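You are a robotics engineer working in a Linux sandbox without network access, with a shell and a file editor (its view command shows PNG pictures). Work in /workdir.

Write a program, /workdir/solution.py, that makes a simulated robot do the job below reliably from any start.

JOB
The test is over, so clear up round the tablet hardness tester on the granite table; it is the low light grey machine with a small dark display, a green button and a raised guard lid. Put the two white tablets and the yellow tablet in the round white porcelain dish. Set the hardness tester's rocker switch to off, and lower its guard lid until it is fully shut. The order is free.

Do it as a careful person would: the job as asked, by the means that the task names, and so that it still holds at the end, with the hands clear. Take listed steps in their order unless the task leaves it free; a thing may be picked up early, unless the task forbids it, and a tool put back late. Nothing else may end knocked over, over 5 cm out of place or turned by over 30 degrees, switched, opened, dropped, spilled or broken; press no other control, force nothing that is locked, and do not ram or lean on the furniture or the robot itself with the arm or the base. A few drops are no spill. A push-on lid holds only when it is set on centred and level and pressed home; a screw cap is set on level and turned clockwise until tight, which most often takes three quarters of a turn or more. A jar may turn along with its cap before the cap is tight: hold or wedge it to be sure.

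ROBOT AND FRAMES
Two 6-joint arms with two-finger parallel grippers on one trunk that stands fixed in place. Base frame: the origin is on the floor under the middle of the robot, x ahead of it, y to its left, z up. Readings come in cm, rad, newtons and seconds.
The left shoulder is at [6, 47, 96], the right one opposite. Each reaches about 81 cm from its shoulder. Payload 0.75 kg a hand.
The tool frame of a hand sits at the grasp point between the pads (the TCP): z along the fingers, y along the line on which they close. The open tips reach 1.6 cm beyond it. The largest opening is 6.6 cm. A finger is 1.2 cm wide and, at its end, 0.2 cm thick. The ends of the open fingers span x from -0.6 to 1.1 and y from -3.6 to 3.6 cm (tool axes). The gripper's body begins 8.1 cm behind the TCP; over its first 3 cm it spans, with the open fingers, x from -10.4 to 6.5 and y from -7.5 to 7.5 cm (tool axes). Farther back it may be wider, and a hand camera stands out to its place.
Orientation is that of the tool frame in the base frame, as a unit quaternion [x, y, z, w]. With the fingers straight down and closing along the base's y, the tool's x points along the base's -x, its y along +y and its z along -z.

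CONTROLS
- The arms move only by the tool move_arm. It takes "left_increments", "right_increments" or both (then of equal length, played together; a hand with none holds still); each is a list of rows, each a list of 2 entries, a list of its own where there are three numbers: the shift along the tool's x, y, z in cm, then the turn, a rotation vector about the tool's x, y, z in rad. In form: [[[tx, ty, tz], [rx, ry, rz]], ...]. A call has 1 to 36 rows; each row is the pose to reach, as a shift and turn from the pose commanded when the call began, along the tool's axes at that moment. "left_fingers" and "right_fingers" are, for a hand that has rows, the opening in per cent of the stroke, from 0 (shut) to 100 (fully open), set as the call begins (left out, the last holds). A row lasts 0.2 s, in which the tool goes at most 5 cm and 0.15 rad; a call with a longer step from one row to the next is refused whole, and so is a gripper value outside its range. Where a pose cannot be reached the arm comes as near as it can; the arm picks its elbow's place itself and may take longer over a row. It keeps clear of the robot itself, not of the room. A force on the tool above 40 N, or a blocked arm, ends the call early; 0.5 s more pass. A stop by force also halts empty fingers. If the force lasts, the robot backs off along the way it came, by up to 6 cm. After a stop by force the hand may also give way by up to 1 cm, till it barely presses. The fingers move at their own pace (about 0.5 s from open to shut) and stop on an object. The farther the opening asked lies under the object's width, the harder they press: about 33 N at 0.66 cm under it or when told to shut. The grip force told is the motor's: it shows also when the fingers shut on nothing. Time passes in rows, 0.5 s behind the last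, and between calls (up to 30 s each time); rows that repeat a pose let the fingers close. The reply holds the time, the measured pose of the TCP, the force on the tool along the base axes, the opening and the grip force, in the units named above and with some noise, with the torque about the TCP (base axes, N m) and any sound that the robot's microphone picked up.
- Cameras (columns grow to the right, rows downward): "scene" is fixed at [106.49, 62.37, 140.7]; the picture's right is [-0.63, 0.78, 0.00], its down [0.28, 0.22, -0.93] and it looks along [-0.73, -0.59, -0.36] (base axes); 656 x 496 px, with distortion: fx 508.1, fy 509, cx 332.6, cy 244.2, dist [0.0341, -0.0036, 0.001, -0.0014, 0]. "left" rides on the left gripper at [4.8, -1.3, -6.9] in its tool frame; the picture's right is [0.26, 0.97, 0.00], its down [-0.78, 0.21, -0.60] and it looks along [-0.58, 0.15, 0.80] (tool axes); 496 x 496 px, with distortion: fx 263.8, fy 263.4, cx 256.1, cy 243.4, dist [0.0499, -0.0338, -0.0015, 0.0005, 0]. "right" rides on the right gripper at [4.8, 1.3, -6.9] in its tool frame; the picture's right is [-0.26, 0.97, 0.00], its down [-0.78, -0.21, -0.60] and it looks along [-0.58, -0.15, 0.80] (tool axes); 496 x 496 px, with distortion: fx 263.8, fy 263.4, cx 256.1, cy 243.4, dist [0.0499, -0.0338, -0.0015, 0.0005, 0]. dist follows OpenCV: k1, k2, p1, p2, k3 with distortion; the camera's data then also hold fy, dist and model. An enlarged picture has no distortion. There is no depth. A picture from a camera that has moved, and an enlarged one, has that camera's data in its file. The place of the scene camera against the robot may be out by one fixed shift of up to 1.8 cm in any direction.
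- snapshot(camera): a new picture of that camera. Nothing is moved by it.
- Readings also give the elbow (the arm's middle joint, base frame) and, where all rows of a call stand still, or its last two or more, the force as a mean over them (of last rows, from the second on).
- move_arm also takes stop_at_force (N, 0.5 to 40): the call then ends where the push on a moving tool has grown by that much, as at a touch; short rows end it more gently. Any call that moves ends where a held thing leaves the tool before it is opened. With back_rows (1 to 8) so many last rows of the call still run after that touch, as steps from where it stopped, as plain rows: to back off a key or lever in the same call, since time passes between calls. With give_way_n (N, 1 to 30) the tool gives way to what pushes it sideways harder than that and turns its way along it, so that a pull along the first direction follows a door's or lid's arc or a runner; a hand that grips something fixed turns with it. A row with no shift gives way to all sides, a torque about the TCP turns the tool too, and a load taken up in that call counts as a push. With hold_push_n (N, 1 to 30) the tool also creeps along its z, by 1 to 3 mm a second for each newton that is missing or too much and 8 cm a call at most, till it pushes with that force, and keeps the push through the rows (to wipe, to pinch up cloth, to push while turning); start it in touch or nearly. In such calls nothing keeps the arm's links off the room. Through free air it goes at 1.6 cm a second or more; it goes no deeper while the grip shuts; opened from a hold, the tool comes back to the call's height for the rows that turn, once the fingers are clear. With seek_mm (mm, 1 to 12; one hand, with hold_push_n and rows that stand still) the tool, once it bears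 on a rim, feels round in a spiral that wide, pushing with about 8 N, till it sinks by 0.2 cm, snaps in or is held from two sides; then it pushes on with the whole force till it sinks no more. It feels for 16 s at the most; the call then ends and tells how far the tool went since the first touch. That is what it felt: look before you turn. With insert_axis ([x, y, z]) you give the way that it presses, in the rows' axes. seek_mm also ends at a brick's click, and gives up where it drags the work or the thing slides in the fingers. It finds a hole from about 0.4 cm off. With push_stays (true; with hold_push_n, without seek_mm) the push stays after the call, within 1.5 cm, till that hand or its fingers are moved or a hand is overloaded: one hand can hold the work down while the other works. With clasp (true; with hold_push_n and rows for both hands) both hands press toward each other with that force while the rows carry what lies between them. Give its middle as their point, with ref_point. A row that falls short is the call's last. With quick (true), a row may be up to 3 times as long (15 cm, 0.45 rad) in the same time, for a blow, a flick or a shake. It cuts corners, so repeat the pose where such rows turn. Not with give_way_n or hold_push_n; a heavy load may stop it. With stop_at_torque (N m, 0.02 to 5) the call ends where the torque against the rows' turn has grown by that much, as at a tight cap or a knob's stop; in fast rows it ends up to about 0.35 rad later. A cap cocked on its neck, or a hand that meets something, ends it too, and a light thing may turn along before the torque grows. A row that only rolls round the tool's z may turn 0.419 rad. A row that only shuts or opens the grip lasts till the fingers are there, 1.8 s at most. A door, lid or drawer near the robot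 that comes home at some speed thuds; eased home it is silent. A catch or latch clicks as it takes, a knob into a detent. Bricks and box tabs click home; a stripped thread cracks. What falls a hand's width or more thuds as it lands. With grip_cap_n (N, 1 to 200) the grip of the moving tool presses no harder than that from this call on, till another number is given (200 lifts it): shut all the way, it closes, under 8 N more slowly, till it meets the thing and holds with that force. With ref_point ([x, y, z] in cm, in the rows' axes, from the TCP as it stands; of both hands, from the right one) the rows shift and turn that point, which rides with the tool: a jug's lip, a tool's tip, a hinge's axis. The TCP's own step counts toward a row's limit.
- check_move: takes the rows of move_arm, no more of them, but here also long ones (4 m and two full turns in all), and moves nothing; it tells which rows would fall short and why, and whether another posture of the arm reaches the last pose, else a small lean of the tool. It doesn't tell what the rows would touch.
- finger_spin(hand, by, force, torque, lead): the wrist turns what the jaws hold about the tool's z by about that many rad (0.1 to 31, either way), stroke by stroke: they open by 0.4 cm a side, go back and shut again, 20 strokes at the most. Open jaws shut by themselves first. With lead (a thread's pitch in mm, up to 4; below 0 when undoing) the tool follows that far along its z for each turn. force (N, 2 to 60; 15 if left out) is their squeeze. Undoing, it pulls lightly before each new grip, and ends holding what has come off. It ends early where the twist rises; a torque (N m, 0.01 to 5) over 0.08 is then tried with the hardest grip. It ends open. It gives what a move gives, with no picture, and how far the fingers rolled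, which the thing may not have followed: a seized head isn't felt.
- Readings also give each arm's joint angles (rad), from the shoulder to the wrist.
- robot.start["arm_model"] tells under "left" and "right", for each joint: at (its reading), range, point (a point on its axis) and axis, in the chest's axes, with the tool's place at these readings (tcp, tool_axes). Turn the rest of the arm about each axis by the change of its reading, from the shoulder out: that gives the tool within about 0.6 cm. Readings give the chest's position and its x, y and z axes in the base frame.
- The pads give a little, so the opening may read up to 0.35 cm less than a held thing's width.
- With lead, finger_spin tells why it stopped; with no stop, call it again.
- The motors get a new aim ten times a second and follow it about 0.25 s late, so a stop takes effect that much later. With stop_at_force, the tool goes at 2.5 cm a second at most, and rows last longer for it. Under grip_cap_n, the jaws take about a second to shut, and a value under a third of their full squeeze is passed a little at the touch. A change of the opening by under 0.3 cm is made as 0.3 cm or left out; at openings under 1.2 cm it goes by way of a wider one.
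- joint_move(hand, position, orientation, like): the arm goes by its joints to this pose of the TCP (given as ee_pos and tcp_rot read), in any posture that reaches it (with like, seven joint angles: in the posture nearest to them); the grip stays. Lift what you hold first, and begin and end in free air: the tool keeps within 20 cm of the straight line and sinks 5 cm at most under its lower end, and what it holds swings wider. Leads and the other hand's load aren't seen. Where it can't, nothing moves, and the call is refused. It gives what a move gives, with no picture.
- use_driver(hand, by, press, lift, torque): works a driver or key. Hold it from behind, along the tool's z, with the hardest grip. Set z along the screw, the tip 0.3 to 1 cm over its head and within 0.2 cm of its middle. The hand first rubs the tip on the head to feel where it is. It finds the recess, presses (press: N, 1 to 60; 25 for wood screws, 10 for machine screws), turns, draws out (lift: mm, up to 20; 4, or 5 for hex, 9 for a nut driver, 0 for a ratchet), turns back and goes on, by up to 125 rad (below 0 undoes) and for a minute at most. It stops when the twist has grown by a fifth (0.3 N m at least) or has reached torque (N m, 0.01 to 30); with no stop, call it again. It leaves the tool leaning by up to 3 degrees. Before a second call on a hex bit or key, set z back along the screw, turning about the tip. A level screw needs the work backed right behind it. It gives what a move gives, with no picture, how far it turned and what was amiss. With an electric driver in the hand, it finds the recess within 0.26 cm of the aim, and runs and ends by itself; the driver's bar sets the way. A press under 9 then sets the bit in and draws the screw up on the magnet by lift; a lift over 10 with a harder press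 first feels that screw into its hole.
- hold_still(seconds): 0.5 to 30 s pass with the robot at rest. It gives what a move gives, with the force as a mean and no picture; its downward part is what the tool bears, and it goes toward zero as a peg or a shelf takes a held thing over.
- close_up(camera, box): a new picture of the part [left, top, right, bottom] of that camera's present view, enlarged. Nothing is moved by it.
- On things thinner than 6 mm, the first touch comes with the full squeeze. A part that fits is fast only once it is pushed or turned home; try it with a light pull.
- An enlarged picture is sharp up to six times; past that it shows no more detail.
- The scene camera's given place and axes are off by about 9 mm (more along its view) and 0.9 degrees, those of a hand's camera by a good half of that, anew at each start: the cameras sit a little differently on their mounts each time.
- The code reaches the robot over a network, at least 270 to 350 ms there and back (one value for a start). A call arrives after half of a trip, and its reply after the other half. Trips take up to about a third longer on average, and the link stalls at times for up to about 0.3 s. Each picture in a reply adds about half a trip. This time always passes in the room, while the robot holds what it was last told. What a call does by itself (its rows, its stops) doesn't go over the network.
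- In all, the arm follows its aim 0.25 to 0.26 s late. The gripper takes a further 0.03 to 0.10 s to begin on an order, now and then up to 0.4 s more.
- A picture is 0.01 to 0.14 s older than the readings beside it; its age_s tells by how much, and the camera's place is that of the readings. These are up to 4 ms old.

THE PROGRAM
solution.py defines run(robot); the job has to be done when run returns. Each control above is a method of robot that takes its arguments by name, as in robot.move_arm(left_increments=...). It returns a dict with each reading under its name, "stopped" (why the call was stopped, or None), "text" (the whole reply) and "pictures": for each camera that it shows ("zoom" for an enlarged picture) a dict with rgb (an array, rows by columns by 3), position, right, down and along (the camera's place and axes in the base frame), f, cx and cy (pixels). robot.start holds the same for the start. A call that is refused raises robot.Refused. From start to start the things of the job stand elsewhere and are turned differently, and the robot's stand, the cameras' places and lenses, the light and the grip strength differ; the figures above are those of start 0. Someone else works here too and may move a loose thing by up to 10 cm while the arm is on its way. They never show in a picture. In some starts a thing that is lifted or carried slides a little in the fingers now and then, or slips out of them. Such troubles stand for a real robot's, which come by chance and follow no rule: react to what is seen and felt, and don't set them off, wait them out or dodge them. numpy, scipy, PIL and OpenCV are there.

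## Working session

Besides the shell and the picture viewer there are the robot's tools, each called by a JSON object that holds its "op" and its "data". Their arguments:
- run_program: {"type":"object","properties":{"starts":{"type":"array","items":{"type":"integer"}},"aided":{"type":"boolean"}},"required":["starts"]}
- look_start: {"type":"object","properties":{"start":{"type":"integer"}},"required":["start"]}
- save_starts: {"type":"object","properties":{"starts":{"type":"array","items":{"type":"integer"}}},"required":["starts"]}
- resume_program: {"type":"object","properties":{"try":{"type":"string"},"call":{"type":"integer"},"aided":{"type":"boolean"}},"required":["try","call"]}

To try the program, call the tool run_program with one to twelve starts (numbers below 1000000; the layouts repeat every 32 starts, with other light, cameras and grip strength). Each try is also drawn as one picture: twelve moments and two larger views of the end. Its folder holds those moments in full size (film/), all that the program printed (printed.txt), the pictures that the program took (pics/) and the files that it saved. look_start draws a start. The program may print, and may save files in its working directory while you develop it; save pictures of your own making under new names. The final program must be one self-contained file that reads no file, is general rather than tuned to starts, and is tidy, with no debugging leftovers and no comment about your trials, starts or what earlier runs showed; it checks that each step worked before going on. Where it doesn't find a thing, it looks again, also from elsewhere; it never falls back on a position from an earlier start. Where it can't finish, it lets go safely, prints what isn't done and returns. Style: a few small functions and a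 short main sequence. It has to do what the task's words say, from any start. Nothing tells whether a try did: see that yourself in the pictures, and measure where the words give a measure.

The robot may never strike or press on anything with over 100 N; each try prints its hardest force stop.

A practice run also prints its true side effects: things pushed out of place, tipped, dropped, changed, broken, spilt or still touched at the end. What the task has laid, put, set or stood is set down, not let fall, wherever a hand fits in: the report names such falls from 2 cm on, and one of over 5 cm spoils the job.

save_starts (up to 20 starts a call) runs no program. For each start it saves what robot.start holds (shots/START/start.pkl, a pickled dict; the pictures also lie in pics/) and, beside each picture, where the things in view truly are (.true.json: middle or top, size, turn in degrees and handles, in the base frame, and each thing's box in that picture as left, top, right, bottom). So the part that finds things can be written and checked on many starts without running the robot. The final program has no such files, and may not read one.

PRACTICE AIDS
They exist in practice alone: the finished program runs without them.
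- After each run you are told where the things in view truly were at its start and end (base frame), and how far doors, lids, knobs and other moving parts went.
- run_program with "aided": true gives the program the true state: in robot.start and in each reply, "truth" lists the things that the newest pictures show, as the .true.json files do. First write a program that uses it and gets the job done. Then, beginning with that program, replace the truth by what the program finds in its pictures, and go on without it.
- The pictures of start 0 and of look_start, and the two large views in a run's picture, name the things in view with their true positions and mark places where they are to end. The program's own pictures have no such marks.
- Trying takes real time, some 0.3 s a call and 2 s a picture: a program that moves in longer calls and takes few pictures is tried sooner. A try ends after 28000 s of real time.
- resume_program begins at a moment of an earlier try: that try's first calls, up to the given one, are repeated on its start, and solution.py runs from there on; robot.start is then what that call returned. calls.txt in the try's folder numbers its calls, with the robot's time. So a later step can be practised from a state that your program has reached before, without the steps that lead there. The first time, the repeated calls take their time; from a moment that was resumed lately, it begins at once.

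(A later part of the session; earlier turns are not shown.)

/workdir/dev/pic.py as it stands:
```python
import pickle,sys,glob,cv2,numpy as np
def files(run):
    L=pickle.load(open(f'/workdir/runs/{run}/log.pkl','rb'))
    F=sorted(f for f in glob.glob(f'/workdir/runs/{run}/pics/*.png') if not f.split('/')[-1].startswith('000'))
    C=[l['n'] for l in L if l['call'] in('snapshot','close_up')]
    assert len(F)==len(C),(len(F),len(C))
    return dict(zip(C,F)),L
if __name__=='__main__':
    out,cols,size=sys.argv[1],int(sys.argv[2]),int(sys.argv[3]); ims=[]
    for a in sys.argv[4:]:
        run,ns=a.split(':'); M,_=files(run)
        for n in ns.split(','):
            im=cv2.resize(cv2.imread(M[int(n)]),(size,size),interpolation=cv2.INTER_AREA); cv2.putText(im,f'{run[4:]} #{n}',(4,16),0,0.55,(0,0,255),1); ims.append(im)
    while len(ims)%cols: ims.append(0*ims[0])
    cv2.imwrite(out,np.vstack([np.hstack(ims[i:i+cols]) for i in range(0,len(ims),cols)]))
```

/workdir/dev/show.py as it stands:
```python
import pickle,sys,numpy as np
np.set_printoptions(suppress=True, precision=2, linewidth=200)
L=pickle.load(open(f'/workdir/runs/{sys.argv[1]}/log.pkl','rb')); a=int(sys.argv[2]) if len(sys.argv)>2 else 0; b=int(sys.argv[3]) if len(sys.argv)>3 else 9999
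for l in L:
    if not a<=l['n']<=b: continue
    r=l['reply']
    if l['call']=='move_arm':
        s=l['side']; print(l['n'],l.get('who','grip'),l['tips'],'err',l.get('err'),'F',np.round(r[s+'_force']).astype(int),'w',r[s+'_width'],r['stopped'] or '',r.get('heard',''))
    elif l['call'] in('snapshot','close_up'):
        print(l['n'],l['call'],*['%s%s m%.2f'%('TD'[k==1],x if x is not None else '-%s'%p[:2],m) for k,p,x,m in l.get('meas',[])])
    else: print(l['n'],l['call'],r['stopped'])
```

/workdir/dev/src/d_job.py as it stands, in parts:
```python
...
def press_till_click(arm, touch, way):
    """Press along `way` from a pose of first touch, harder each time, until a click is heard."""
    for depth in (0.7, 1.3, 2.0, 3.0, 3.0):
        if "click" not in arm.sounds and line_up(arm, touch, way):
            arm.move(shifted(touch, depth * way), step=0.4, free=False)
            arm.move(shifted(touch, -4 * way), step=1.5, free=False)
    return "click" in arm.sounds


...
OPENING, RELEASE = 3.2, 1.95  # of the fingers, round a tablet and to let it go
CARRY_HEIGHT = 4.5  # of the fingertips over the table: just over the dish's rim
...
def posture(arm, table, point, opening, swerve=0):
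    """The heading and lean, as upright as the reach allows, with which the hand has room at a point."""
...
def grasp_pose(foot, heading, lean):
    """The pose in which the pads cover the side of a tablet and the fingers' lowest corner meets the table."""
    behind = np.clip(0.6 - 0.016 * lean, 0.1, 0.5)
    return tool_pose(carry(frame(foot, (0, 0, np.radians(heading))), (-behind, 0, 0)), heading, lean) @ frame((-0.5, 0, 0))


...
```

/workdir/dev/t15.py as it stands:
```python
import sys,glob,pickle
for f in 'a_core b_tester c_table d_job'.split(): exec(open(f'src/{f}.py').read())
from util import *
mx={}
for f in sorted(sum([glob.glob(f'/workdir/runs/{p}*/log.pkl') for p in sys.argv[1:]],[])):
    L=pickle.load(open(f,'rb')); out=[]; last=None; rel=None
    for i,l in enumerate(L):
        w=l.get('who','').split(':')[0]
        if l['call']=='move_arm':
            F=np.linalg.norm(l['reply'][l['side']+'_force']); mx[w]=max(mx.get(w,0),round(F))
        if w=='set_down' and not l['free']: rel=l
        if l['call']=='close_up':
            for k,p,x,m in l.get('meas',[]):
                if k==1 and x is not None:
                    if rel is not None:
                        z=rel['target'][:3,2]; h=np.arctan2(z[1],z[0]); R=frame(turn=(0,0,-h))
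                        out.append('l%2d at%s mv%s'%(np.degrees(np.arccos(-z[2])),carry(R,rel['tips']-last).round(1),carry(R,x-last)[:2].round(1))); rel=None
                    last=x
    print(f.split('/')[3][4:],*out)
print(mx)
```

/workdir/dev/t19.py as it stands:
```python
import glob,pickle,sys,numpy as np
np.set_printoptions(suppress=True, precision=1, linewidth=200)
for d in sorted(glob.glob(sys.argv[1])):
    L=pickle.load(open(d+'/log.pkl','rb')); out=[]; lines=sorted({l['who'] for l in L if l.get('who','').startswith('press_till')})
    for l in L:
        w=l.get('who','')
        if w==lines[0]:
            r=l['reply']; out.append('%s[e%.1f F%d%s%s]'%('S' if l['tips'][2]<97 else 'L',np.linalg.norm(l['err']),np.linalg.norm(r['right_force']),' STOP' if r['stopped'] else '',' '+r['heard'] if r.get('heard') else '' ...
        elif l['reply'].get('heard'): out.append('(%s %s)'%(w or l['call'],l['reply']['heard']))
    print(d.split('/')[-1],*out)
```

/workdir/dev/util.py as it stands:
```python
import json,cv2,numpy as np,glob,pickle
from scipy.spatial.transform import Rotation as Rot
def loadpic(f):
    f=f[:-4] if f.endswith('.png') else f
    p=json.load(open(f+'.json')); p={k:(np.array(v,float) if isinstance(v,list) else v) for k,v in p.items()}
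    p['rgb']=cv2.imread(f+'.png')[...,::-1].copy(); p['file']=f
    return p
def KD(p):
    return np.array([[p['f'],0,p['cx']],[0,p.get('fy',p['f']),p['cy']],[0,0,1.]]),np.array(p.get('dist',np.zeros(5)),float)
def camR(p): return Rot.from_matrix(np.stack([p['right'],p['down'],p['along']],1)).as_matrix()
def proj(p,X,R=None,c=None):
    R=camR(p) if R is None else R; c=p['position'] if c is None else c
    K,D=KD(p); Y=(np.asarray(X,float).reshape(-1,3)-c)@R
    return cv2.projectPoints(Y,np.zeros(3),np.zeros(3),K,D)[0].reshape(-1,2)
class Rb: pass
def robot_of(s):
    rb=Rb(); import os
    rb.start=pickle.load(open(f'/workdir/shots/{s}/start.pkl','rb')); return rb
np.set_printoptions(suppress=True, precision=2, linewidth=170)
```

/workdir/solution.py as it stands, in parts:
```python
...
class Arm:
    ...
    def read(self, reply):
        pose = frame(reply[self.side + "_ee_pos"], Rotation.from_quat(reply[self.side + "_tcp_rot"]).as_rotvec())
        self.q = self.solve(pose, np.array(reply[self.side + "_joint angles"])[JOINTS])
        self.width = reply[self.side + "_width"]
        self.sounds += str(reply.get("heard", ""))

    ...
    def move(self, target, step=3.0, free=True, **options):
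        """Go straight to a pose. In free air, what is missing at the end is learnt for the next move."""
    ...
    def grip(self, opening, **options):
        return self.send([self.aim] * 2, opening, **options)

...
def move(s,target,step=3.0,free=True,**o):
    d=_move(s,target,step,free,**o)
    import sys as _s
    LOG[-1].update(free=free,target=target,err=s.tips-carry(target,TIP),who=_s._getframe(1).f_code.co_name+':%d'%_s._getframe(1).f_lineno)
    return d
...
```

```bash
cd /workdir/dev; cat > t17.py <<'E'
import glob,sys,os
from pic import files
A=[]
for d in sorted(glob.glob(sys.argv[1])):
    run=d.split('/')[-1]; M,L=files(run)
    n=[l['n'] for l in L if 'count' in l]
    if n: A.append(f'{run}:{n[-1]}')
os.system('python3 pic.py m0.png %s %s '%(sys.argv[2],sys.argv[3])+' '.join(A))
E
python3 t17.py '/workdir/runs/015_*' 6 250; python3 t19.py '/workdir/runs/015_*'; python3 t15.py 015
```

```text
015_start54 S[e0.2 F22 click] L[e0.5 F21 click]
015_start55 S[e0.3 F21 click] L[e1.0 F23] L[e1.5 F21] L[e1.8 F20 click]
015_start56 S[e0.3 F25 click] L[e0.4 F18 click]
015_start57 S[e0.3 F20 click] L[e0.5 F19 click]
015_start58 S[e0.2 F18 click] L[e0.5 F9 click]
015_start59 S[e0.5 F17] S[e0.7 F37 click] L[e0.6 F21 click]
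015_start60 S[e0.6 F33 click] L[e0.5 F23 click]
015_start61 S[e0.2 F22 click] L[e0.5 F16 click]
015_start62 S[e0.1 F22 click] L[e0.7 F17] (press_till_click:516 click)
015_start63 S[e0.3 F26 click] L[e0.9 F19] (press_till_click:516 click)
015_start76 S[e0.2 F22 click] L[e1.0 F21] L[e1.5 F22] L[e2.2 F21] L[e2.8 F28 click]
015_start82 S[e0.1 F20 click] L[e1.0 F25] L[e1.1 F23 click]
start54 l 9 at[1.1 0.  1. ] mv[-0. -0.] l 9 at[-0.6  0.8  0.9] mv[-0.2  0.4] l 9 at[-0.5 -1.   1.3] mv[-0.1 -0.1]
start55 l21 at[ 1.2 -0.1  1.1] mv[-0. -0.] l21 at[-0.4  0.8  1. ] mv[-0.1  0.6] l21 at[-0.2 -0.9  1.4] mv[-0.2 -0.2]
start56 l15 at[ 1.2 -0.1  1. ] mv[-0. -0.] l15 at[-0.6  1.   0.7] mv[-0.3  0.5] l15 at[-0.3 -0.7  1.2] mv[-0.2 -0.1]
start57 l 9 at[ 0.9 -0.1  0.8] mv[-0.  0.] l 9 at[-0.6  0.7  1.3] mv[-0.3  0.3] l 9 at[-0.5 -0.9  1.4] mv[-0.2 -0.2]
start58 l 9 at[1.  0.1 0.7] mv[0.4 0.1] l 9 at[-0.4  0.8  1.2] mv[-0.1  0.1] l 9 at[-0.4 -1.   1.2] mv[-0.2 -0.1]
start59 l 9 at[ 1.3 -0.2  1. ] mv[ 0.3 -0.1] l 9 at[-0.6  0.8  1. ] mv[-0.2  0.4] l 9 at[-0.4 -0.8  1.2] mv[-0.  -0.1]
start60 l18 at[ 1.  -0.1  0.9] mv[ 0. -0.] l18 at[-0.4  0.7  1.1] mv[-0.1  0.2] l18 at[-0.3 -1.1  1.3] mv[-0.2 -0.2]
start61 l 9 at[1.1 0.1 0.8] mv[0.1 0.1] l 9 at[-0.4  0.9  1.1] mv[-0.2  0.3] l 9 at[-0.5 -1.   1.3] mv[-0.3 -0.6]
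start62 l33 at[ 1.4 -0.   1. ] mv[0.2 0. ] l33 at[-0.2  1.   1.5] mv[-0.4  0.7] l33 at[-0.1 -0.9  1.6] mv[-0.3 -0.5]
start63 l27 at[1.3 0.1 0.9] mv[0. 0.] l27 at[-0.2  0.9  1.2] mv[-0.3  0.3] l27 at[-0.2 -0.9  1.4] mv[-0.3 -0.3]
start76 l21 at[ 1.2 -0.1  0.9] mv[ 0.1 -0.1] l21 at[-0.2  0.9  1.1] mv[-0.1  0.4] l21 at[-0.1 -0.9  1.4] mv[-0.1 -0.4]
start82 l11 at[1.1 0.  0.7] mv[0. 0.] l15 at[-0.4  0.9  0.7] mv[-0.3  0.5] l15 at[-0.2 -0.9  1.3] mv[-0.3  0.2]
{'find_tester': 17, 'calibrate': 31, 'line_up': 33, 'press_till_click': 38, '<genexpr>': 32, 'shut_lid': 28, 'withdraw': 14, 'survey': 31, 'pick_up': 30, '': 22, 'rise': 32, 'put_in_dish': 31, 'set_down': 34, 'count_in_dish': 30}
```

View /workdir/dev/m0.png

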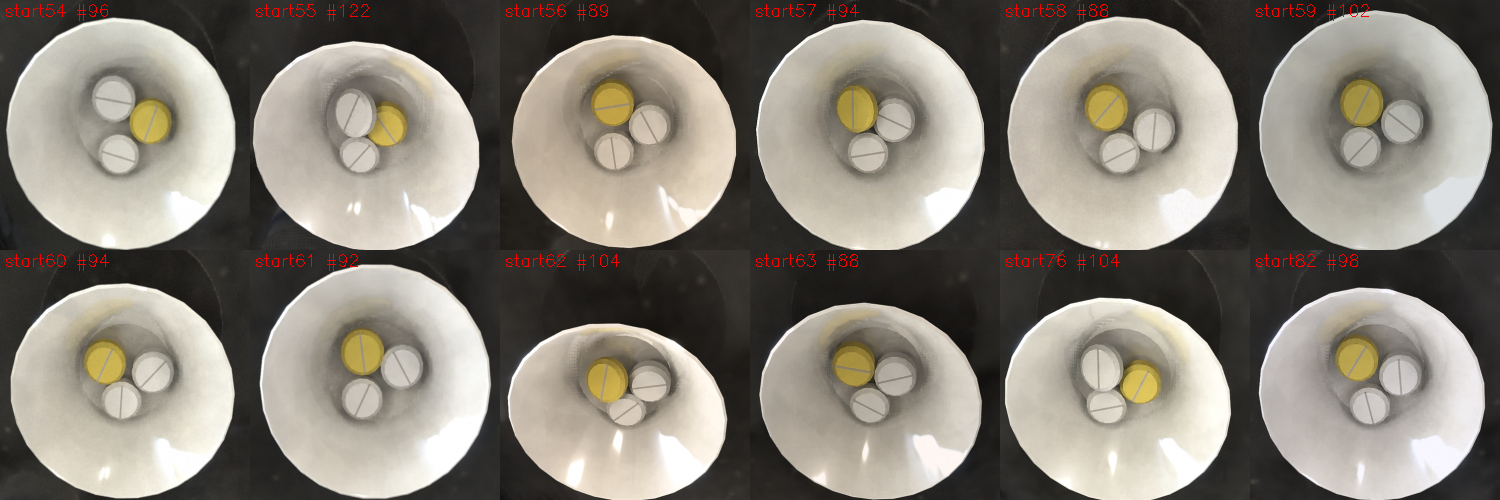

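View /workdir/runs/015_start82/film.png

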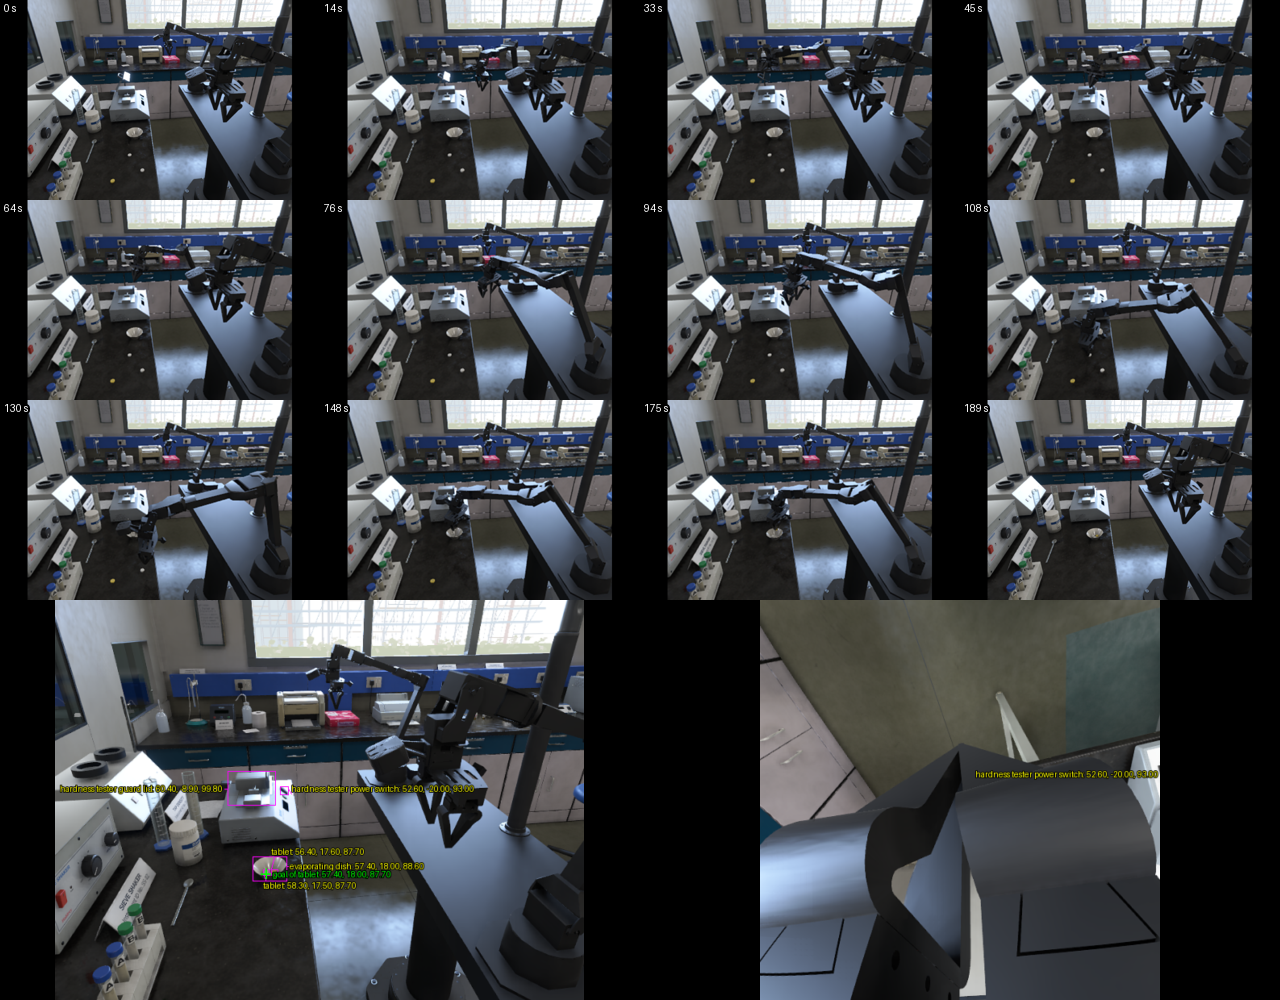

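```bash
cd /workdir/dev; python3 show.py 015_start76 15 45 | cut -c1-150; python3 show.py 015_start55 24 42 | cut -c1-150
```

```text
15 press_till_click:516 [ 48.2  -18.75  95.78] err [ 0.16 -0.12  0.07] F [12 10 -3] w 0.0  
16 <genexpr>:536 [ 49.11 -26.94 113.34] err [ 0.05 -0.32 -0.2 ] F [-12  -2  -8] w 0.0  
17 <genexpr>:536 [ 64.77 -17.43 110.04] err [ 0.03 -0.03 -0.09] F [-20  -4  -4] w 0.0  
18 <genexpr>:536 [ 67.51 -12.29 108.49] err [-0.05  0.08  0.  ] F [-23  -8  -2] w 0.0  
19 <genexpr>:537 [ 65.12 -12.48 108.8 ] err [ 0.02 -0.08  0.85] F [20  5  0] w 0.0  
20 <genexpr>:537 [ 62.93 -12.55 107.26] err [-0.09 -0.11  0.44] F [25  8  4] w 0.0  
21 <genexpr>:537 [ 61.21 -12.55 105.48] err [-0.13 -0.09  0.32] F [25  9  4] w 0.0  
22 <genexpr>:537 [ 60.2  -12.54 103.14] err [ 0.02 -0.07  0.04] F [-12  -6  -1] w 0.0  
23 <genexpr>:537 [ 59.72 -12.51 101.37] err [ 0.01 -0.03 -0.01] F [-21 -12  -6] w 0.0  
24 shut_lid:538 [ 57.75 -15.05 105.59] err [-0.08 -0.08  0.3 ] F [22 12  5] w 0.0  
25 line_up:505 [ 56.69 -13.26 104.77] err [-0.03  0.05 -0.03] F [-23 -16 -11] w 0.0  
26 line_up:505 [ 56.63 -13.39 102.18] err [-0.08 -0.07  0.38] F [25 15  7] w 0.0  
27 press_till_click:515 [ 56.71 -13.28 101.13] err [0.   0.04 1.03] F [18  9  8] w 0.0  
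28 press_till_click:516 [ 56.8  -13.21 104.44] err [ 0.09  0.11 -0.36] F [-21 -15 -11] w 0.0  
29 line_up:505 [ 56.77 -13.33 105.18] err [ 0.06 -0.01  0.38] F [15 10  1] w 0.0  
30 line_up:505 [ 56.72 -13.42 101.46] err [ 0.01 -0.1  -0.34] F [24 16  6] w 0.0  
31 press_till_click:515 [ 56.64 -13.4  101.04] err [-0.07 -0.08  1.54] F [17  9 12] w 0.0  
32 press_till_click:516 [ 56.61 -13.21 104.44] err [-0.1   0.11 -0.36] F [-22 -14 -10] w 0.0  
33 line_up:505 [ 56.64 -13.15 104.39] err [-0.07  0.17 -0.41] F [-23 -15 -11] w 0.0  
34 line_up:505 [ 56.64 -13.32 102.2 ] err [-0.07  0.    0.4 ] F [24 16  7] w 0.0  
35 press_till_click:515 [ 56.69 -13.36 100.99] err [-0.02 -0.04  2.19] F [14 10 13] w 0.0  
36 press_till_click:516 [ 56.77 -13.39 104.42] err [ 0.05 -0.07 -0.38] F [-22 -15 -11] w 0.0  
37 line_up:505 [ 56.81 -13.35 104.43] err [ 0.1  -0.03 -0.37] F [-22 -13 -10] w 0.0  
38 line_up:505 [ 56.61 -13.34 102.16] err [-0.11 -0.02  0.36] F [24 16  7] w 0.0  
39 press_till_click:515 [ 56.82 -13.3  100.64] err [0.11 0.02 2.84] F [ 0  0 28] w 0.0  click
40 press_till_click:516 [ 56.73 -13.28 104.44] err [ 0.02  0.04 -0.36] F [-22 -15 -11] w 0.0  
41 withdraw:747 [ 30.04 -47.06 114.14] err [ 0.29 -0.05 -0.08] F [8 2 2] w 0.0  
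42 joint_move None
43 calibrate:477 [ 38.44   7.46 104.43] err [-0.17  0.22 -0.11] F [-10  14  -6] w 6.6  
44 snapshot
45 calibrate:477 [ 39.68   3.24 101.56] err [ 0.02 -0.02  0.02] F [-15  21 -10] w 6.6  
24 shut_lid:538 [ 54.29 -12.07 105.54] err [0.15 0.15 0.11] F [19 13  3] w 0.0  
25 line_up:505 [ 53.17 -10.57 104.87] err [0.17 0.12 0.07] F [-19 -16 -10] w 0.0  
26 line_up:505 [ 52.92 -10.68 101.94] err [-0.07  0.01  0.14] F [22 16  6] w 0.0  
27 press_till_click:515 [ 52.92 -10.66 101.06] err [-0.07  0.02  0.96] F [17 14  8] w 0.0  
28 press_till_click:516 [ 52.96 -10.65 104.71] err [-0.03  0.04 -0.09] F [-18 -16  -9] w 0.0  
29 line_up:505 [ 52.97 -10.64 104.72] err [-0.02  0.05 -0.08] F [-18 -15 -10] w 0.0  
30 line_up:505 [ 53.04 -10.81 101.92] err [ 0.05 -0.12  0.12] F [21 17  5] w 0.0  
31 press_till_click:515 [ 53.08 -10.63 100.99] err [0.08 0.05 1.49] F [16 10  9] w 0.0  
32 press_till_click:516 [ 52.96 -10.58 104.67] err [-0.03  0.11 -0.13] F [-19 -15 -10] w 0.0  
33 line_up:505 [ 52.91 -10.54 104.7 ] err [-0.08  0.15 -0.1 ] F [19 16  5] w 0.0  
34 line_up:505 [ 53.19 -10.81 101.91] err [ 0.2  -0.12  0.11] F [22 16  5] w 0.0  
35 line_up:505 [ 52.97 -10.61 104.77] err [-0.02  0.08 -0.03] F [-19 -16 -10] w 0.0  
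36 line_up:505 [ 52.9  -10.69 101.94] err [-0.09 -0.01  0.14] F [20 17  6] w 0.0  
37 press_till_click:515 [ 52.99 -10.67 100.58] err [-0.01  0.02  1.78] F [-14  -8  12] w 0.0  click
38 press_till_click:516 [ 53.15 -10.71 104.49] err [ 0.15 -0.02 -0.31] F [-19 -13 -10] w 0.0  
39 withdraw:747 [ 29.8  -46.89 114.04] err [ 0.07  0.08 -0.22] F [ 4  2 -6] w 0.0  
40 joint_move None
41 calibrate:477 [ 35.34  10.59 104.4 ] err [-0.13  0.21 -0.14] F [-7 11 -4] w 6.59  
42 snapshot
```

```bash
cd /workdir/dev; sed -i 's/for depth in (0.7, 1.3, 2.0, 3.0, 3.0):/for depth in (0.7, 1.3, 2.0, 3.0, 4.0, 5.0):/' src/d_job.py
cat > src/z_inject.py <<'E'
# ---- fault injection, development only
INJ=dict(s=0,p=0)
_survey=survey
def survey(arm,table,wanted,swerve):
    _survey(arm,table,wanted,swerve); INJ['s']+=1
    if INJ['s']==1:
        table.tablets[0]=table.tablets[0]+(3,4,0)
_pid=put_in_dish
def put_in_dish(arm,table,slot):
    INJ['p']+=1; rng=np.random.default_rng(int(arm.robot.start['pictures']['left']['f']*1000)+INJ['p'])
    if INJ['p'] in (1,3):
        heading,lean=posture(arm,table,table.dish+(0,0,1.5),RELEASE,0)
        d=arm.tips-table.dish; d[2]=0; d/=np.linalg.norm(d)
        r=rng.uniform(4.0,4.6) if INJ['p']==1 else rng.uniform(3.6,4.1)
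        arm.move(grasp_pose(table.dish+d*r+(0,0,CARRY_HEIGHT),heading,lean),step=1.5); arm.grip(2.6); arm.grip(0); print('dropped at r %.1f'%r,arm.tips,'call',arm.robot.n)
    if INJ['p']==2: table.dish=table.dish+(0,7,0)
    return _pid(arm,table,slot)
switch_off=shut_lid=lambda *a:True
E
cat > build.sh <<'E'
cd /workdir/dev
F="a_core b_tester c_table d_job"
case "$1" in final) ;; inject) F="$F z_dev z_inject";; *) F="$F z_dev";; esac
python3 - $F <<'P'
import sys
open('../solution.py','w').write('\n\n\n'.join(open(f'src/{f}.py').read().strip('\n') for f in sys.argv[1:])+'\n')
P
python3 -c "import ast;ast.parse(open('/workdir/solution.py').read())"
E
sh build.sh inject
```

```text
(no output)
```

{"op": "run_program", "data": {"starts": [34,39,44,48,55,62], "aided": true}}

```text
start 34: the program ran to its end; ended at 277 s after 165 calls; force stops 0; side effects: none; picture: runs/016_start34/film.png
truly, at the start (base frame, cm): tablet middle [60.6, 36.4, 87.3], turned 128.0 degrees; evaporating dish middle [49.1, 19.5, 88.6], turned 40.0 degrees; tablet middle [68.0, 32.9, 87.3], turned 112.0 degrees; tablet middle [58.1, 46.5, 87.3], turned 116.0 degrees; hardness tester power switch middle [47.6, -15.0, 93.0], turned to 7.0 degrees (shut -7.0, open 7.0); hardness tester guard lid middle [59.4, -3.9, 107.1], turned to 59.7 degrees (shut 0.0, open 100.0)
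truly, at the end (base frame, cm): tablet middle [48.2, 18.5, 87.7], turned -82.0 degrees; evaporating dish middle [48.9, 18.7, 88.6], turned 48.0 degrees; tablet middle [48.3, 20.4, 88.2], turned -1.0 degrees; tablet middle [49.6, 19.3, 87.7], turned 66.0 degrees; hardness tester power switch middle [47.6, -15.0, 93.0], turned to 7.0 degrees (shut -7.0, open 7.0); hardness tester guard lid middle [59.4, -3.9, 107.1], turned to 59.7 degrees (shut 0.0, open 100.0)
truly, parts that move: hardness tester power switch turns from -7 (shut) to 7 (open) degrees: 7 at the start, 7 to 7 on the way, 7 at the end; hardness tester guard lid turns from 0 (shut) to 100 (open) degrees: 59.7 at the start, 59.7 to 59.7 on the way, 59.7 at the end; hardness tester jaw slides from 0 (shut) to 40 (open) mm: 0 at the start, 0 to 0 on the way, 0 at the end; hardness tester test button slides from 0 (shut) to 2 (open) mm: -0 at the start, -0 to -0 on the way, -0 at the end; centrifuge speed knob turns from 0 (shut) to 210 (open) degrees: 0 at the start, 0 to 0 on the way, 0 at the end; sieve shaker power switch turns from -7 (shut) to 7 (open) degrees: -7 at the start, -7 to -7 on the way, -7 at the end; sieve shaker timer knob turns from 0 (shut) to 240 (open) degrees: 0 at the start, 0 to 0 on the way, 0 at the end; blue pedestal top drawer slides from 0 (shut) to 400 (open) mm: 0 at the start, 0 to 0 on the way, 0 at the end
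dropped at r 4.4 [52.41 22.14 92.29] call 48
dropped at r 3.7 [50.76 22.66 91.87] call 77
count 1
count 1
count 1
count 2
Done.

start 39: the program ran to its end; ended at 229 s after 140 calls; force stops 0; side effects: none; picture: runs/016_start39/film.png
truly, at the start (base frame, cm): tablet middle [50.5, 31.7, 87.3], turned 19.0 degrees; evaporating dish middle [58.9, 31.3, 88.6], turned 121.0 degrees; tablet middle [54.0, 40.3, 87.3], turned -82.0 degrees; tablet middle [49.0, 39.5, 87.3], turned -153.0 degrees; hardness tester power switch middle [47.6, -15.0, 93.0], turned to 7.0 degrees (shut -7.0, open 7.0); hardness tester guard lid middle [59.4, -3.9, 107.1], turned to 59.7 degrees (shut 0.0, open 100.0)
truly, at the end (base frame, cm): tablet middle [60.2, 31.0, 87.7], turned 29.0 degrees; evaporating dish middle [59.4, 31.2, 88.6], turned 114.0 degrees; tablet middle [58.6, 30.4, 88.0], turned 129.0 degrees; tablet middle [58.7, 31.9, 87.7], turned -164.0 degrees; hardness tester power switch middle [47.6, -15.0, 93.0], turned to 7.0 degrees (shut -7.0, open 7.0); hardness tester guard lid middle [59.4, -3.9, 107.1], turned to 59.7 degrees (shut 0.0, open 100.0)
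truly, parts that move: hardness tester power switch turns from -7 (shut) to 7 (open) degrees: 7 at the start, 7 to 7 on the way, 7 at the end; hardness tester guard lid turns from 0 (shut) to 100 (open) degrees: 59.7 at the start, 59.7 to 59.7 on the way, 59.7 at the end; hardness tester test button slides from 0 (shut) to 2 (open) mm: -0 at the start, -0 to -0 on the way, -0 at the end; hardness tester jaw slides from 0 (shut) to 40 (open) mm: 0 at the start, 0 to 0 on the way, 0 at the end; sieve shaker power switch turns from -7 (shut) to 7 (open) degrees: -7 at the start, -7 to -7 on the way, -7 at the end; sieve shaker timer knob turns from 0 (shut) to 240 (open) degrees: 0 at the start, 0 to 0 on the way, 0 at the end; blue pedestal second drawer slides from 0 (shut) to 400 (open) mm: 0 at the start, 0 to 0 on the way, 0 at the end; sieve shaker amplitude knob turns from 0 (shut) to 180 (open) degrees: 0 at the start, 0 to 0 on the way, 0 at the end
dropped at r 4.4 [55.09 33.77 92.06] call 40
dropped at r 3.7 [57.54 37.05 91.87] call 84
count 1
Done.

start 44: the program ran to its end; ended at 209 s after 119 calls; force stops 0; side effects: none; picture: runs/016_start44/film.png
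truly, at the start (base frame, cm): tablet middle [66.5, 25.9, 87.3], turned 0.0 degrees; evaporating dish middle [59.0, 14.8, 88.6], turned 120.0 degrees; tablet middle [53.4, 38.1, 87.3], turned 79.0 degrees; tablet middle [56.5, 42.2, 87.3], turned 168.0 degrees; hardness tester power switch middle [52.6, -20.0, 93.0], turned to 7.0 degrees (shut -7.0, open 7.0); hardness tester guard lid middle [64.4, -8.9, 107.1], turned to 59.7 degrees (shut 0.0, open 100.0)
truly, at the end (base frame, cm): tablet middle [60.0, 12.5, 87.7], turned -12.0 degrees; evaporating dish middle [59.5, 13.3, 88.6], turned 118.0 degrees; tablet middle [59.2, 13.8, 87.7], turned 54.0 degrees; tablet middle [58.3, 12.8, 88.0], turned 165.0 degrees; hardness tester power switch middle [52.6, -20.0, 93.0], turned to 7.0 degrees (shut -7.0, open 7.0); hardness tester guard lid middle [64.4, -8.9, 107.1], turned to 59.7 degrees (shut 0.0, open 100.0)
truly, parts that move: hardness tester power switch turns from -7 (shut) to 7 (open) degrees: 7 at the start, 7 to 7 on the way, 7 at the end; hardness tester guard lid turns from 0 (shut) to 100 (open) degrees: 59.7 at the start, 59.7 to 59.7 on the way, 59.7 at the end; hardness tester jaw slides from 0 (shut) to 40 (open) mm: 0 at the start, 0 to 0 on the way, 0 at the end; hardness tester test button slides from 0 (shut) to 2 (open) mm: -0 at the start, -0 to -0 on the way, -0 at the end; centrifuge speed knob turns from 0 (shut) to 210 (open) degrees: 0 at the start, 0 to 0 on the way, 0 at the end; sieve shaker power switch turns from -7 (shut) to 7 (open) degrees: -7 at the start, -7 to -7 on the way, -7 at the end; blue pedestal second drawer slides from 0 (shut) to 400 (open) mm: 0 at the start, 0 to 0 on the way, 0 at the end; sieve shaker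 timer knob turns from 0 (shut) to 240 (open) degrees: 0 at the start, 0 to 0 on the way, 0 at the end
dropped at r 4.4 [59.04 18.42 91.58] call 47
dropped at r 3.7 [59.04 17.62 92.06] call 79
count 1
Done.

start 48: the program ran to its end; ended at 205 s after 121 calls; force stops 0; side effects: none; picture: runs/016_start48/film.png
truly, at the start (base frame, cm): tablet middle [49.0, 25.5, 87.3], turned 159.0 degrees; evaporating dish middle [57.0, 17.5, 88.6], turned -128.0 degrees; tablet middle [60.5, 39.4, 87.3], turned 114.0 degrees; tablet middle [59.3, 46.1, 87.3], turned 87.0 degrees; hardness tester power switch middle [47.6, -15.0, 93.0], turned to 7.0 degrees (shut -7.0, open 7.0); hardness tester guard lid middle [59.4, -3.9, 107.1], turned to 59.7 degrees (shut 0.0, open 100.0)
truly, at the end (base frame, cm): tablet middle [56.5, 18.4, 87.7], turned 166.0 degrees; evaporating dish middle [56.8, 17.5, 88.6], turned -130.0 degrees; tablet middle [55.9, 17.2, 88.0], turned -42.0 degrees; tablet middle [57.7, 17.1, 87.7], turned 34.0 degrees; hardness tester power switch middle [47.6, -15.0, 93.0], turned to 7.0 degrees (shut -7.0, open 7.0); hardness tester guard lid middle [59.4, -3.9, 107.1], turned to 59.7 degrees (shut 0.0, open 100.0)
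truly, parts that move: hardness tester power switch turns from -7 (shut) to 7 (open) degrees: 7 at the start, 7 to 7 on the way, 7 at the end; hardness tester guard lid turns from 0 (shut) to 100 (open) degrees: 59.7 at the start, 59.7 to 59.7 on the way, 59.7 at the end; hardness tester jaw slides from 0 (shut) to 40 (open) mm: 0 at the start, 0 to 0 on the way, 0 at the end; hardness tester test button slides from 0 (shut) to 2 (open) mm: -0 at the start, -0 to -0 on the way, -0 at the end; centrifuge speed knob turns from 0 (shut) to 210 (open) degrees: 0 at the start, 0 to 0 on the way, 0 at the end; sieve shaker power switch turns from -7 (shut) to 7 (open) degrees: -7 at the start, -7 to -7 on the way, -7 at the end; blue pedestal top drawer slides from 0 (shut) to 400 (open) mm: 0 at the start, 0 to 0 on the way, 0 at the end; sieve shaker timer knob turns from 0 (shut) to 240 (open) degrees: 0 at the start, 0 to 0 on the way, 0 at the end
dropped at r 4.4 [53.41 21.81 91.74] call 48
dropped at r 3.7 [57.16 21.87 91.52] call 84
count 2
Done.

start 55: the program ran to its end; ended at 242 s after 148 calls; force stops 0; side effects: none; picture: runs/016_start55/film.png
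truly, at the start (base frame, cm): tablet middle [60.7, 36.2, 87.3], turned -33.0 degrees; evaporating dish middle [62.3, 19.8, 88.6], turned 54.0 degrees; tablet middle [63.4, 31.0, 87.3], turned 154.0 degrees; tablet middle [54.3, 25.5, 87.3], turned -154.0 degrees; hardness tester power switch middle [47.6, -15.0, 93.0], turned to 7.0 degrees (shut -7.0, open 7.0); hardness tester guard lid middle [59.4, -3.9, 107.1], turned to 59.7 degrees (shut 0.0, open 100.0)
truly, at the end (base frame, cm): tablet middle [61.7, 17.9, 87.7], turned 33.0 degrees; evaporating dish middle [62.7, 18.1, 88.6], turned 54.0 degrees; tablet middle [63.4, 18.0, 87.7], turned 140.0 degrees; tablet middle [62.5, 19.3, 87.7], turned -132.0 degrees; hardness tester power switch middle [47.6, -15.0, 93.0], turned to 7.0 degrees (shut -7.0, open 7.0); hardness tester guard lid middle [59.4, -3.9, 107.1], turned to 59.7 degrees (shut 0.0, open 100.0)
truly, parts that move: hardness tester power switch turns from -7 (shut) to 7 (open) degrees: 7 at the start, 7 to 7 on the way, 7 at the end; hardness tester guard lid turns from 0 (shut) to 100 (open) degrees: 59.7 at the start, 59.7 to 59.7 on the way, 59.7 at the end; hardness tester jaw slides from 0 (shut) to 40 (open) mm: 0 at the start, 0 to 0 on the way, 0 at the end; hardness tester test button slides from 0 (shut) to 2 (open) mm: -0 at the start, -0 to -0 on the way, -0 at the end; centrifuge speed knob turns from 0 (shut) to 210 (open) degrees: 0 at the start, 0 to 0 on the way, 0 at the end; sieve shaker power switch turns from -7 (shut) to 7 (open) degrees: -7 at the start, -7 to -7 on the way, -7 at the end; sieve shaker timer knob turns from 0 (shut) to 240 (open) degrees: 0 at the start, 0 to 0 on the way, 0 at the end; sieve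 shaker amplitude knob turns from 0 (shut) to 180 (open) degrees: 0 at the start, 0 to 0 on the way, 0 at the end
dropped at r 4.4 [58.93 22.25 91.64] call 50
dropped at r 3.7 [62.17 23.22 91.33] call 86
count 2
count 2
Done.

start 62: the program ran to its end; ended at 204 s after 119 calls; force stops 0; side effects: none; picture: runs/016_start62/film.png
truly, at the start (base frame, cm): tablet middle [61.8, 15.7, 87.3], turned -65.0 degrees; evaporating dish middle [55.4, 2.6, 88.6], turned -150.0 degrees; tablet middle [61.1, 21.2, 87.3], turned 103.0 degrees; tablet middle [59.3, 28.3, 87.3], turned -12.0 degrees; hardness tester power switch middle [52.6, -30.0, 93.0], turned to 7.0 degrees (shut -7.0, open 7.0); hardness tester guard lid middle [64.4, -18.9, 107.1], turned to 59.7 degrees (shut 0.0, open 100.0); hardness tester jaw middle [62.0, -21.8, 96.8], slid to 0.0 (shut 0.0, open 4.0)
truly, at the end (base frame, cm): tablet middle [60.2, -0.6, 87.7], turned -88.0 degrees; evaporating dish middle [60.6, -1.6, 88.6], turned -139.0 degrees; tablet middle [59.4, -1.8, 88.0], turned 167.0 degrees; tablet middle [61.3, -1.7, 87.7], turned -12.0 degrees; hardness tester power switch middle [52.6, -30.0, 93.0], turned to 7.0 degrees (shut -7.0, open 7.0); hardness tester guard lid middle [64.4, -18.9, 107.1], turned to 59.7 degrees (shut 0.0, open 100.0); hardness tester test button middle [52.5, -25.5, 92.8], slid to -0.0 (shut 0.0, open 0.2); hardness tester jaw middle [62.0, -21.8, 96.8], slid to 0.0 (shut 0.0, open 4.0)
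truly, parts that move: hardness tester power switch turns from -7 (shut) to 7 (open) degrees: 7 at the start, 7 to 7 on the way, 7 at the end; hardness tester guard lid turns from 0 (shut) to 100 (open) degrees: 59.7 at the start, 59.7 to 59.7 on the way, 59.7 at the end; hardness tester jaw slides from 0 (shut) to 40 (open) mm: 0 at the start, 0 to 0 on the way, 0 at the end; hardness tester test button slides from 0 (shut) to 2 (open) mm: -0 at the start, -0 to -0 on the way, -0 at the end; sieve shaker power switch turns from -7 (shut) to 7 (open) degrees: -7 at the start, -7 to -7 on the way, -7 at the end; blue pedestal top drawer slides from 0 (shut) to 400 (open) mm: 0 at the start, 0 to 0 on the way, 0 at the end; centrifuge speed knob turns from 0 (shut) to 210 (open) degrees: 0 at the start, 0 to 0 on the way, 0 at the end; sieve shaker timer knob turns from 0 (shut) to 240 (open) degrees: 0 at the start, 0 to 0 on the way, 0 at the end
dropped at r 4.4 [58.02  7.53 91.38] call 44
dropped at r 3.7 [60.71  2.89 91.68] call 81
count 2
Done.
```

```bash
cd /workdir/dev; python3 show.py 016_start62 36 100 | cut -c1-150
```

```text
36 close_up T[62.04 22.05 86.77] m1.00
37 pick_up:662 [62.15 21.99 88.44] err [-0.04  0.01  0.02] F [-18   8   0] w 3.2  
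38 close_up T[62.03 22.03 86.82] m1.00
39 pick_up:665 [62.23 21.85 87.2 ] err [ 0.05 -0.11  0.13] F [ 7 -3  6] w 3.2  
40 grip [62.34 22.05 87.08] err None F [-1  3  6] w 1.48  
41 rise:654 [62.41 21.94 91.92] err [ 0.07 -0.1   0.42] F [ -5   2 -10] w 1.48  
42 put_in_dish:843 [58.02  7.52 91.41] err [-0.05  0.02 -0.1 ] F [-2  1  4] w 1.48  
43 grip [57.98  7.56 91.36] err None F [ 5 -2  1] w 2.57  
44 grip [58.02  7.53 91.38] err None F [ 4 -3  3] w 0.0  
45 pick_up:661 [59.52 29.29 92.25] err [ 0.12 -0.16  0.11] F [-23   7  -4] w 3.2  
46 close_up T[60.12 29.13 86.78] m1.00
47 pick_up:662 [60.15 29.23 88.43] err [-0.    0.11  0.07] F [ 6 -2  7] w 3.2  
48 close_up T[60.12 29.12 86.82] m1.00
49 pick_up:665 [60.08 29.06 87.  ] err [-0.08 -0.05  0.01] F [ 8 -1  8] w 3.2  
50 grip [60.3  29.67 87.01] err None F [-5  4  5] w 1.48  
51 rise:654 [60.26 29.53 91.94] err [-0.04 -0.14  0.44] F [-2  0 -8] w 1.48  
52 put_in_dish:699 [56.67 10.47 91.2 ] err [ 0.04  0.1  -0.21] F [-23  18  -4] w 1.48  
53 close_up D-[56.47 10.5 ] m0.05
54 survey:623 [ 47.58  11.25 106.41] err [-0.1   0.12  0.62] F [ -3   4 -11] w 1.48  
55 snapshot D-[64.11 20.88] m0.33 D-[60.81  0.03] m0.55 T[58.47  9.86 86.98] m1.00 T[62.79 16.58 86.97] m1.00 T-[77.64 21.96] m0.50 T-[62.19  1.71] m0
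56 close_up T[58.72  9.86 86.64] m1.00
57 close_up T[63.12 16.69 86.56] m1.00
58 survey:623 [ 51.79  30.94 106.51] err [ 0.12 -0.17 -0.44] F [-18   4  -9] w 1.48  
59 snapshot T-[77.49 30.96] m0.55 T-[61.29 29.61] m0.53
60 survey:623 [ 56.59  32.24 106.67] err [-0.11  0.07  0.44] F [24 -8 11] w 1.48  
61 snapshot D-[79.11 29.28] m0.20 T-[71.64 35.46] m0.62 T-[77.49 38.46] m0.47 T-[72.24 29.76] m0.72 T-[76.89 10.86] m0.68
62 survey:623 [ 54.29  12.21 104.03] err [ 0.03  0.1  -0.63] F [-21  16 -10] w 1.48  
63 snapshot D[60.89 -0.27 86.89] m1.00 T[77.52  9.05 87.01] m0.80
64 close_up D[61.09 -0.44 86.67] m0.97
65 close_up T-[77.34  8.76] m0.30 T-[77.19  8.76] m0.25
66 put_in_dish:699 [61.18 -0.74 91.64] err [-0.07 -0.17  0.08] F [-12   9   2] w 1.48  
67 close_up D[61.11 -0.57 86.76] m0.90
68 set_down:675 [61.97 -1.28 91.5 ] err [-0.05  0.08  0.  ] F [-26  22  -3] w 1.48  
69 set_down:675 [62.09 -1.42 88.78] err [ 0.06 -0.05  0.13] F [ 4 -2  6] w 1.48  
70 grip [62.1  -1.44 88.78] err None F [-9  9  4] w 1.98  
71 rise:654 [62.25 -1.4  93.01] err [0.16 0.04 0.51] F [ 6 -3 -8] w 1.98  
72 pick_up:661 [56.87 11.27 92.9 ] err [ 0.21 -0.05  0.53] F [ 22 -16   0] w 3.17  
73 close_up T[58.58  9.81 86.72] m1.00
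74 pick_up:662 [58.63  9.8  87.83] err [-0.18  0.15 -0.62] F [-23  17  -1] w 3.17  
75 close_up T[58.57  9.77 86.85] m1.00
76 pick_up:665 [58.79  9.43 87.27] err [-0.01 -0.18  0.1 ] F [ 6 -4  6] w 3.17  
77 grip [59.15  9.91 87.25] err None F [-5  4  4] w 1.51  
78 rise:654 [59.23  9.71 92.06] err [ 0.09 -0.19  0.56] F [-3  2 -9] w 1.51  
79 put_in_dish:843 [60.75  2.93 91.76] err [0.16 0.02 0.09] F [ 7 -2  5] w 1.51  
80 grip [60.73  2.93 91.67] err None F [-4  3 -1] w 2.6  
81 grip [60.71  2.89 91.68] err None F [0 1 1] w 0.0  
82 pick_up:661 [60.9  17.71 92.22] err [ 0.01 -0.15 -0.06] F [-20  10  -2] w 3.2  
83 close_up T[62.82 16.51 86.74] m1.00
84 pick_up:662 [62.91 16.37 88.52] err [-0.15 -0.01  0.05] F [-26  14  -3] w 3.2  
85 close_up T[62.81 16.52 86.82] m1.00
86 pick_up:665 [63.06 16.28 87.23] err [ 0.   -0.11  0.08] F [ 3 -1  8] w 3.2  
87 grip [63.2  16.36 87.2 ] err None F [-3  2  5] w 1.48  
88 rise:654 [63.35 16.25 91.96] err [ 0.15 -0.11  0.46] F [ 0  0 -8] w 1.48  
89 put_in_dish:699 [61.33 -0.6  91.54] err [ 0.08  0.1  -0.13] F [-18  18   1] w 1.48  
90 close_up D[61.04 -0.46 86.78] m0.80
91 set_down:675 [61.44  0.32 92.06] err [ 0.07 -0.06  0.56] F [ 24 -21  -1] w 1.48  
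92 set_down:675 [61.46  0.25 88.85] err [ 0.09 -0.14  0.17] F [ 7 -4  7] w 1.48  
93 grip [61.42  0.29 88.64] err None F [ 4 -2  5] w 1.98  
94 rise:654 [61.35  0.3  92.5 ] err [-0.08  0.02 -0.  ] F [-1  2 -9] w 1.98  
95 count_in_dish:710 [55.6   4.4  97.59] err [0.06 0.11 0.04] F [ -3   2 -10] w 6.58  
96 close_up D[61.48 -0.19 86.75] m0.95
97 close_up
98 survey:623 [ 46.72   9.61 105.85] err [ 0.01 -0.02  0.06] F [-2  1 -9] w 6.58  
99 snapshot D[61.2  -0.08 86.98] m1.00 T[60.77  3.98 86.98] m1.00 T-[77.49  8.61] m0.78 T-[77.64 31.56] m0.50
100 close_up D[61.47 -0.17 86.79] m1.00
```

```bash
cd /workdir/dev; python3 show.py 016_start62 18 36 | cut -c1-150; python3 pic.py m0.png 4 380 016_start62:36,46,53,55; ls ../runs/016_start62/film; sed -n 40,56p ../runs/016_start62/calls.txt | cut -c1-100
```

```text
18 calibrate:477 [ 36.12  -8.5  103.49] err [-0.02  0.05  0.95] F [ -2   8 -10] w 6.6  
19 snapshot
20 calibrate:477 [44.08 -8.53 97.46] err [-0.06  0.02 -1.08] F [-13  25  -4] w 6.6  
21 snapshot
22 calibrate:477 [ 42.11 -10.56  99.42] err [-0.03 -0.01 -0.12] F [-10  27  -6] w 6.6  
23 snapshot
24 survey:623 [ 47.75  11.1  105.97] err [ 0.06 -0.02  0.17] F [-19  17 -12] w 6.6  
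25 snapshot D[56.27  3.58 86.94] m1.00 T[62.77 16.61 86.97] m1.00 T-[59.94 -1.14] m0.50 T-[77.64 22.11] m0.53 T-[60.84  4.11] m0.50 T-[77.49 17.61] m0
26 close_up D[56.47  3.5  86.73] m1.00
27 close_up T[63.09 16.67 86.58] m1.00
28 survey:623 [ 51.62  31.16 106.92] err [-0.05  0.04 -0.03] F [-26   8 -16] w 6.6  
29 snapshot T[61.79 22.1  86.98] m1.00 T[59.96 29.16 86.98] m1.00 T-[69.54 38.61] m0.47 T-[71.04 33.21] m0.60 T-[69.39 35.31] m0.62 T-[77.49 40.71] m0
30 close_up T[62.07 22.02 86.55] m1.00
31 close_up T[60.19 29.19 86.56] m0.97
32 pick_up:661 [63.69 21.84 92.25] err [ 0.22  0.02 -0.08] F [-11   6   1] w 3.2  
33 close_up T-[66.09 20.67] m0.00
34 rise:654 [63.71 21.8  92.25] err [ 0.02 -0.03  0.  ] F [-9  5  2] w 3.2  
35 pick_up:661 [60.53 22.74 92.28] err [-0.05  0.05  0.08] F [-26  12  -6] w 3.2  
36 close_up T[62.04 22.05 86.77] m1.00
00_0s.png
01_20s.png
02_31s.png
03_50s.png
04_64s.png
05_81s.png
06_93s.png
07_116s.png
08_131s.png
09_157s.png
10_178s.png
11_204s.png
40 62.2 s move_arm
41 64.5 s move_arm
42 67.8 s move_arm
43 69.7 s move_arm
44 72.2 s move_arm
45 75.3 s move_arm
46 75.6 s close_up
47 78.5 s move_arm
48 78.9 s close_up
49 80.9 s move_arm
50 83.8 s move_arm
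51 86.1 s move_arm
52 90.0 s move_arm
53 90.4 s close_up
54 93.3 s move_arm
55 93.7 s snapshot
56 94.3 s close_up
```

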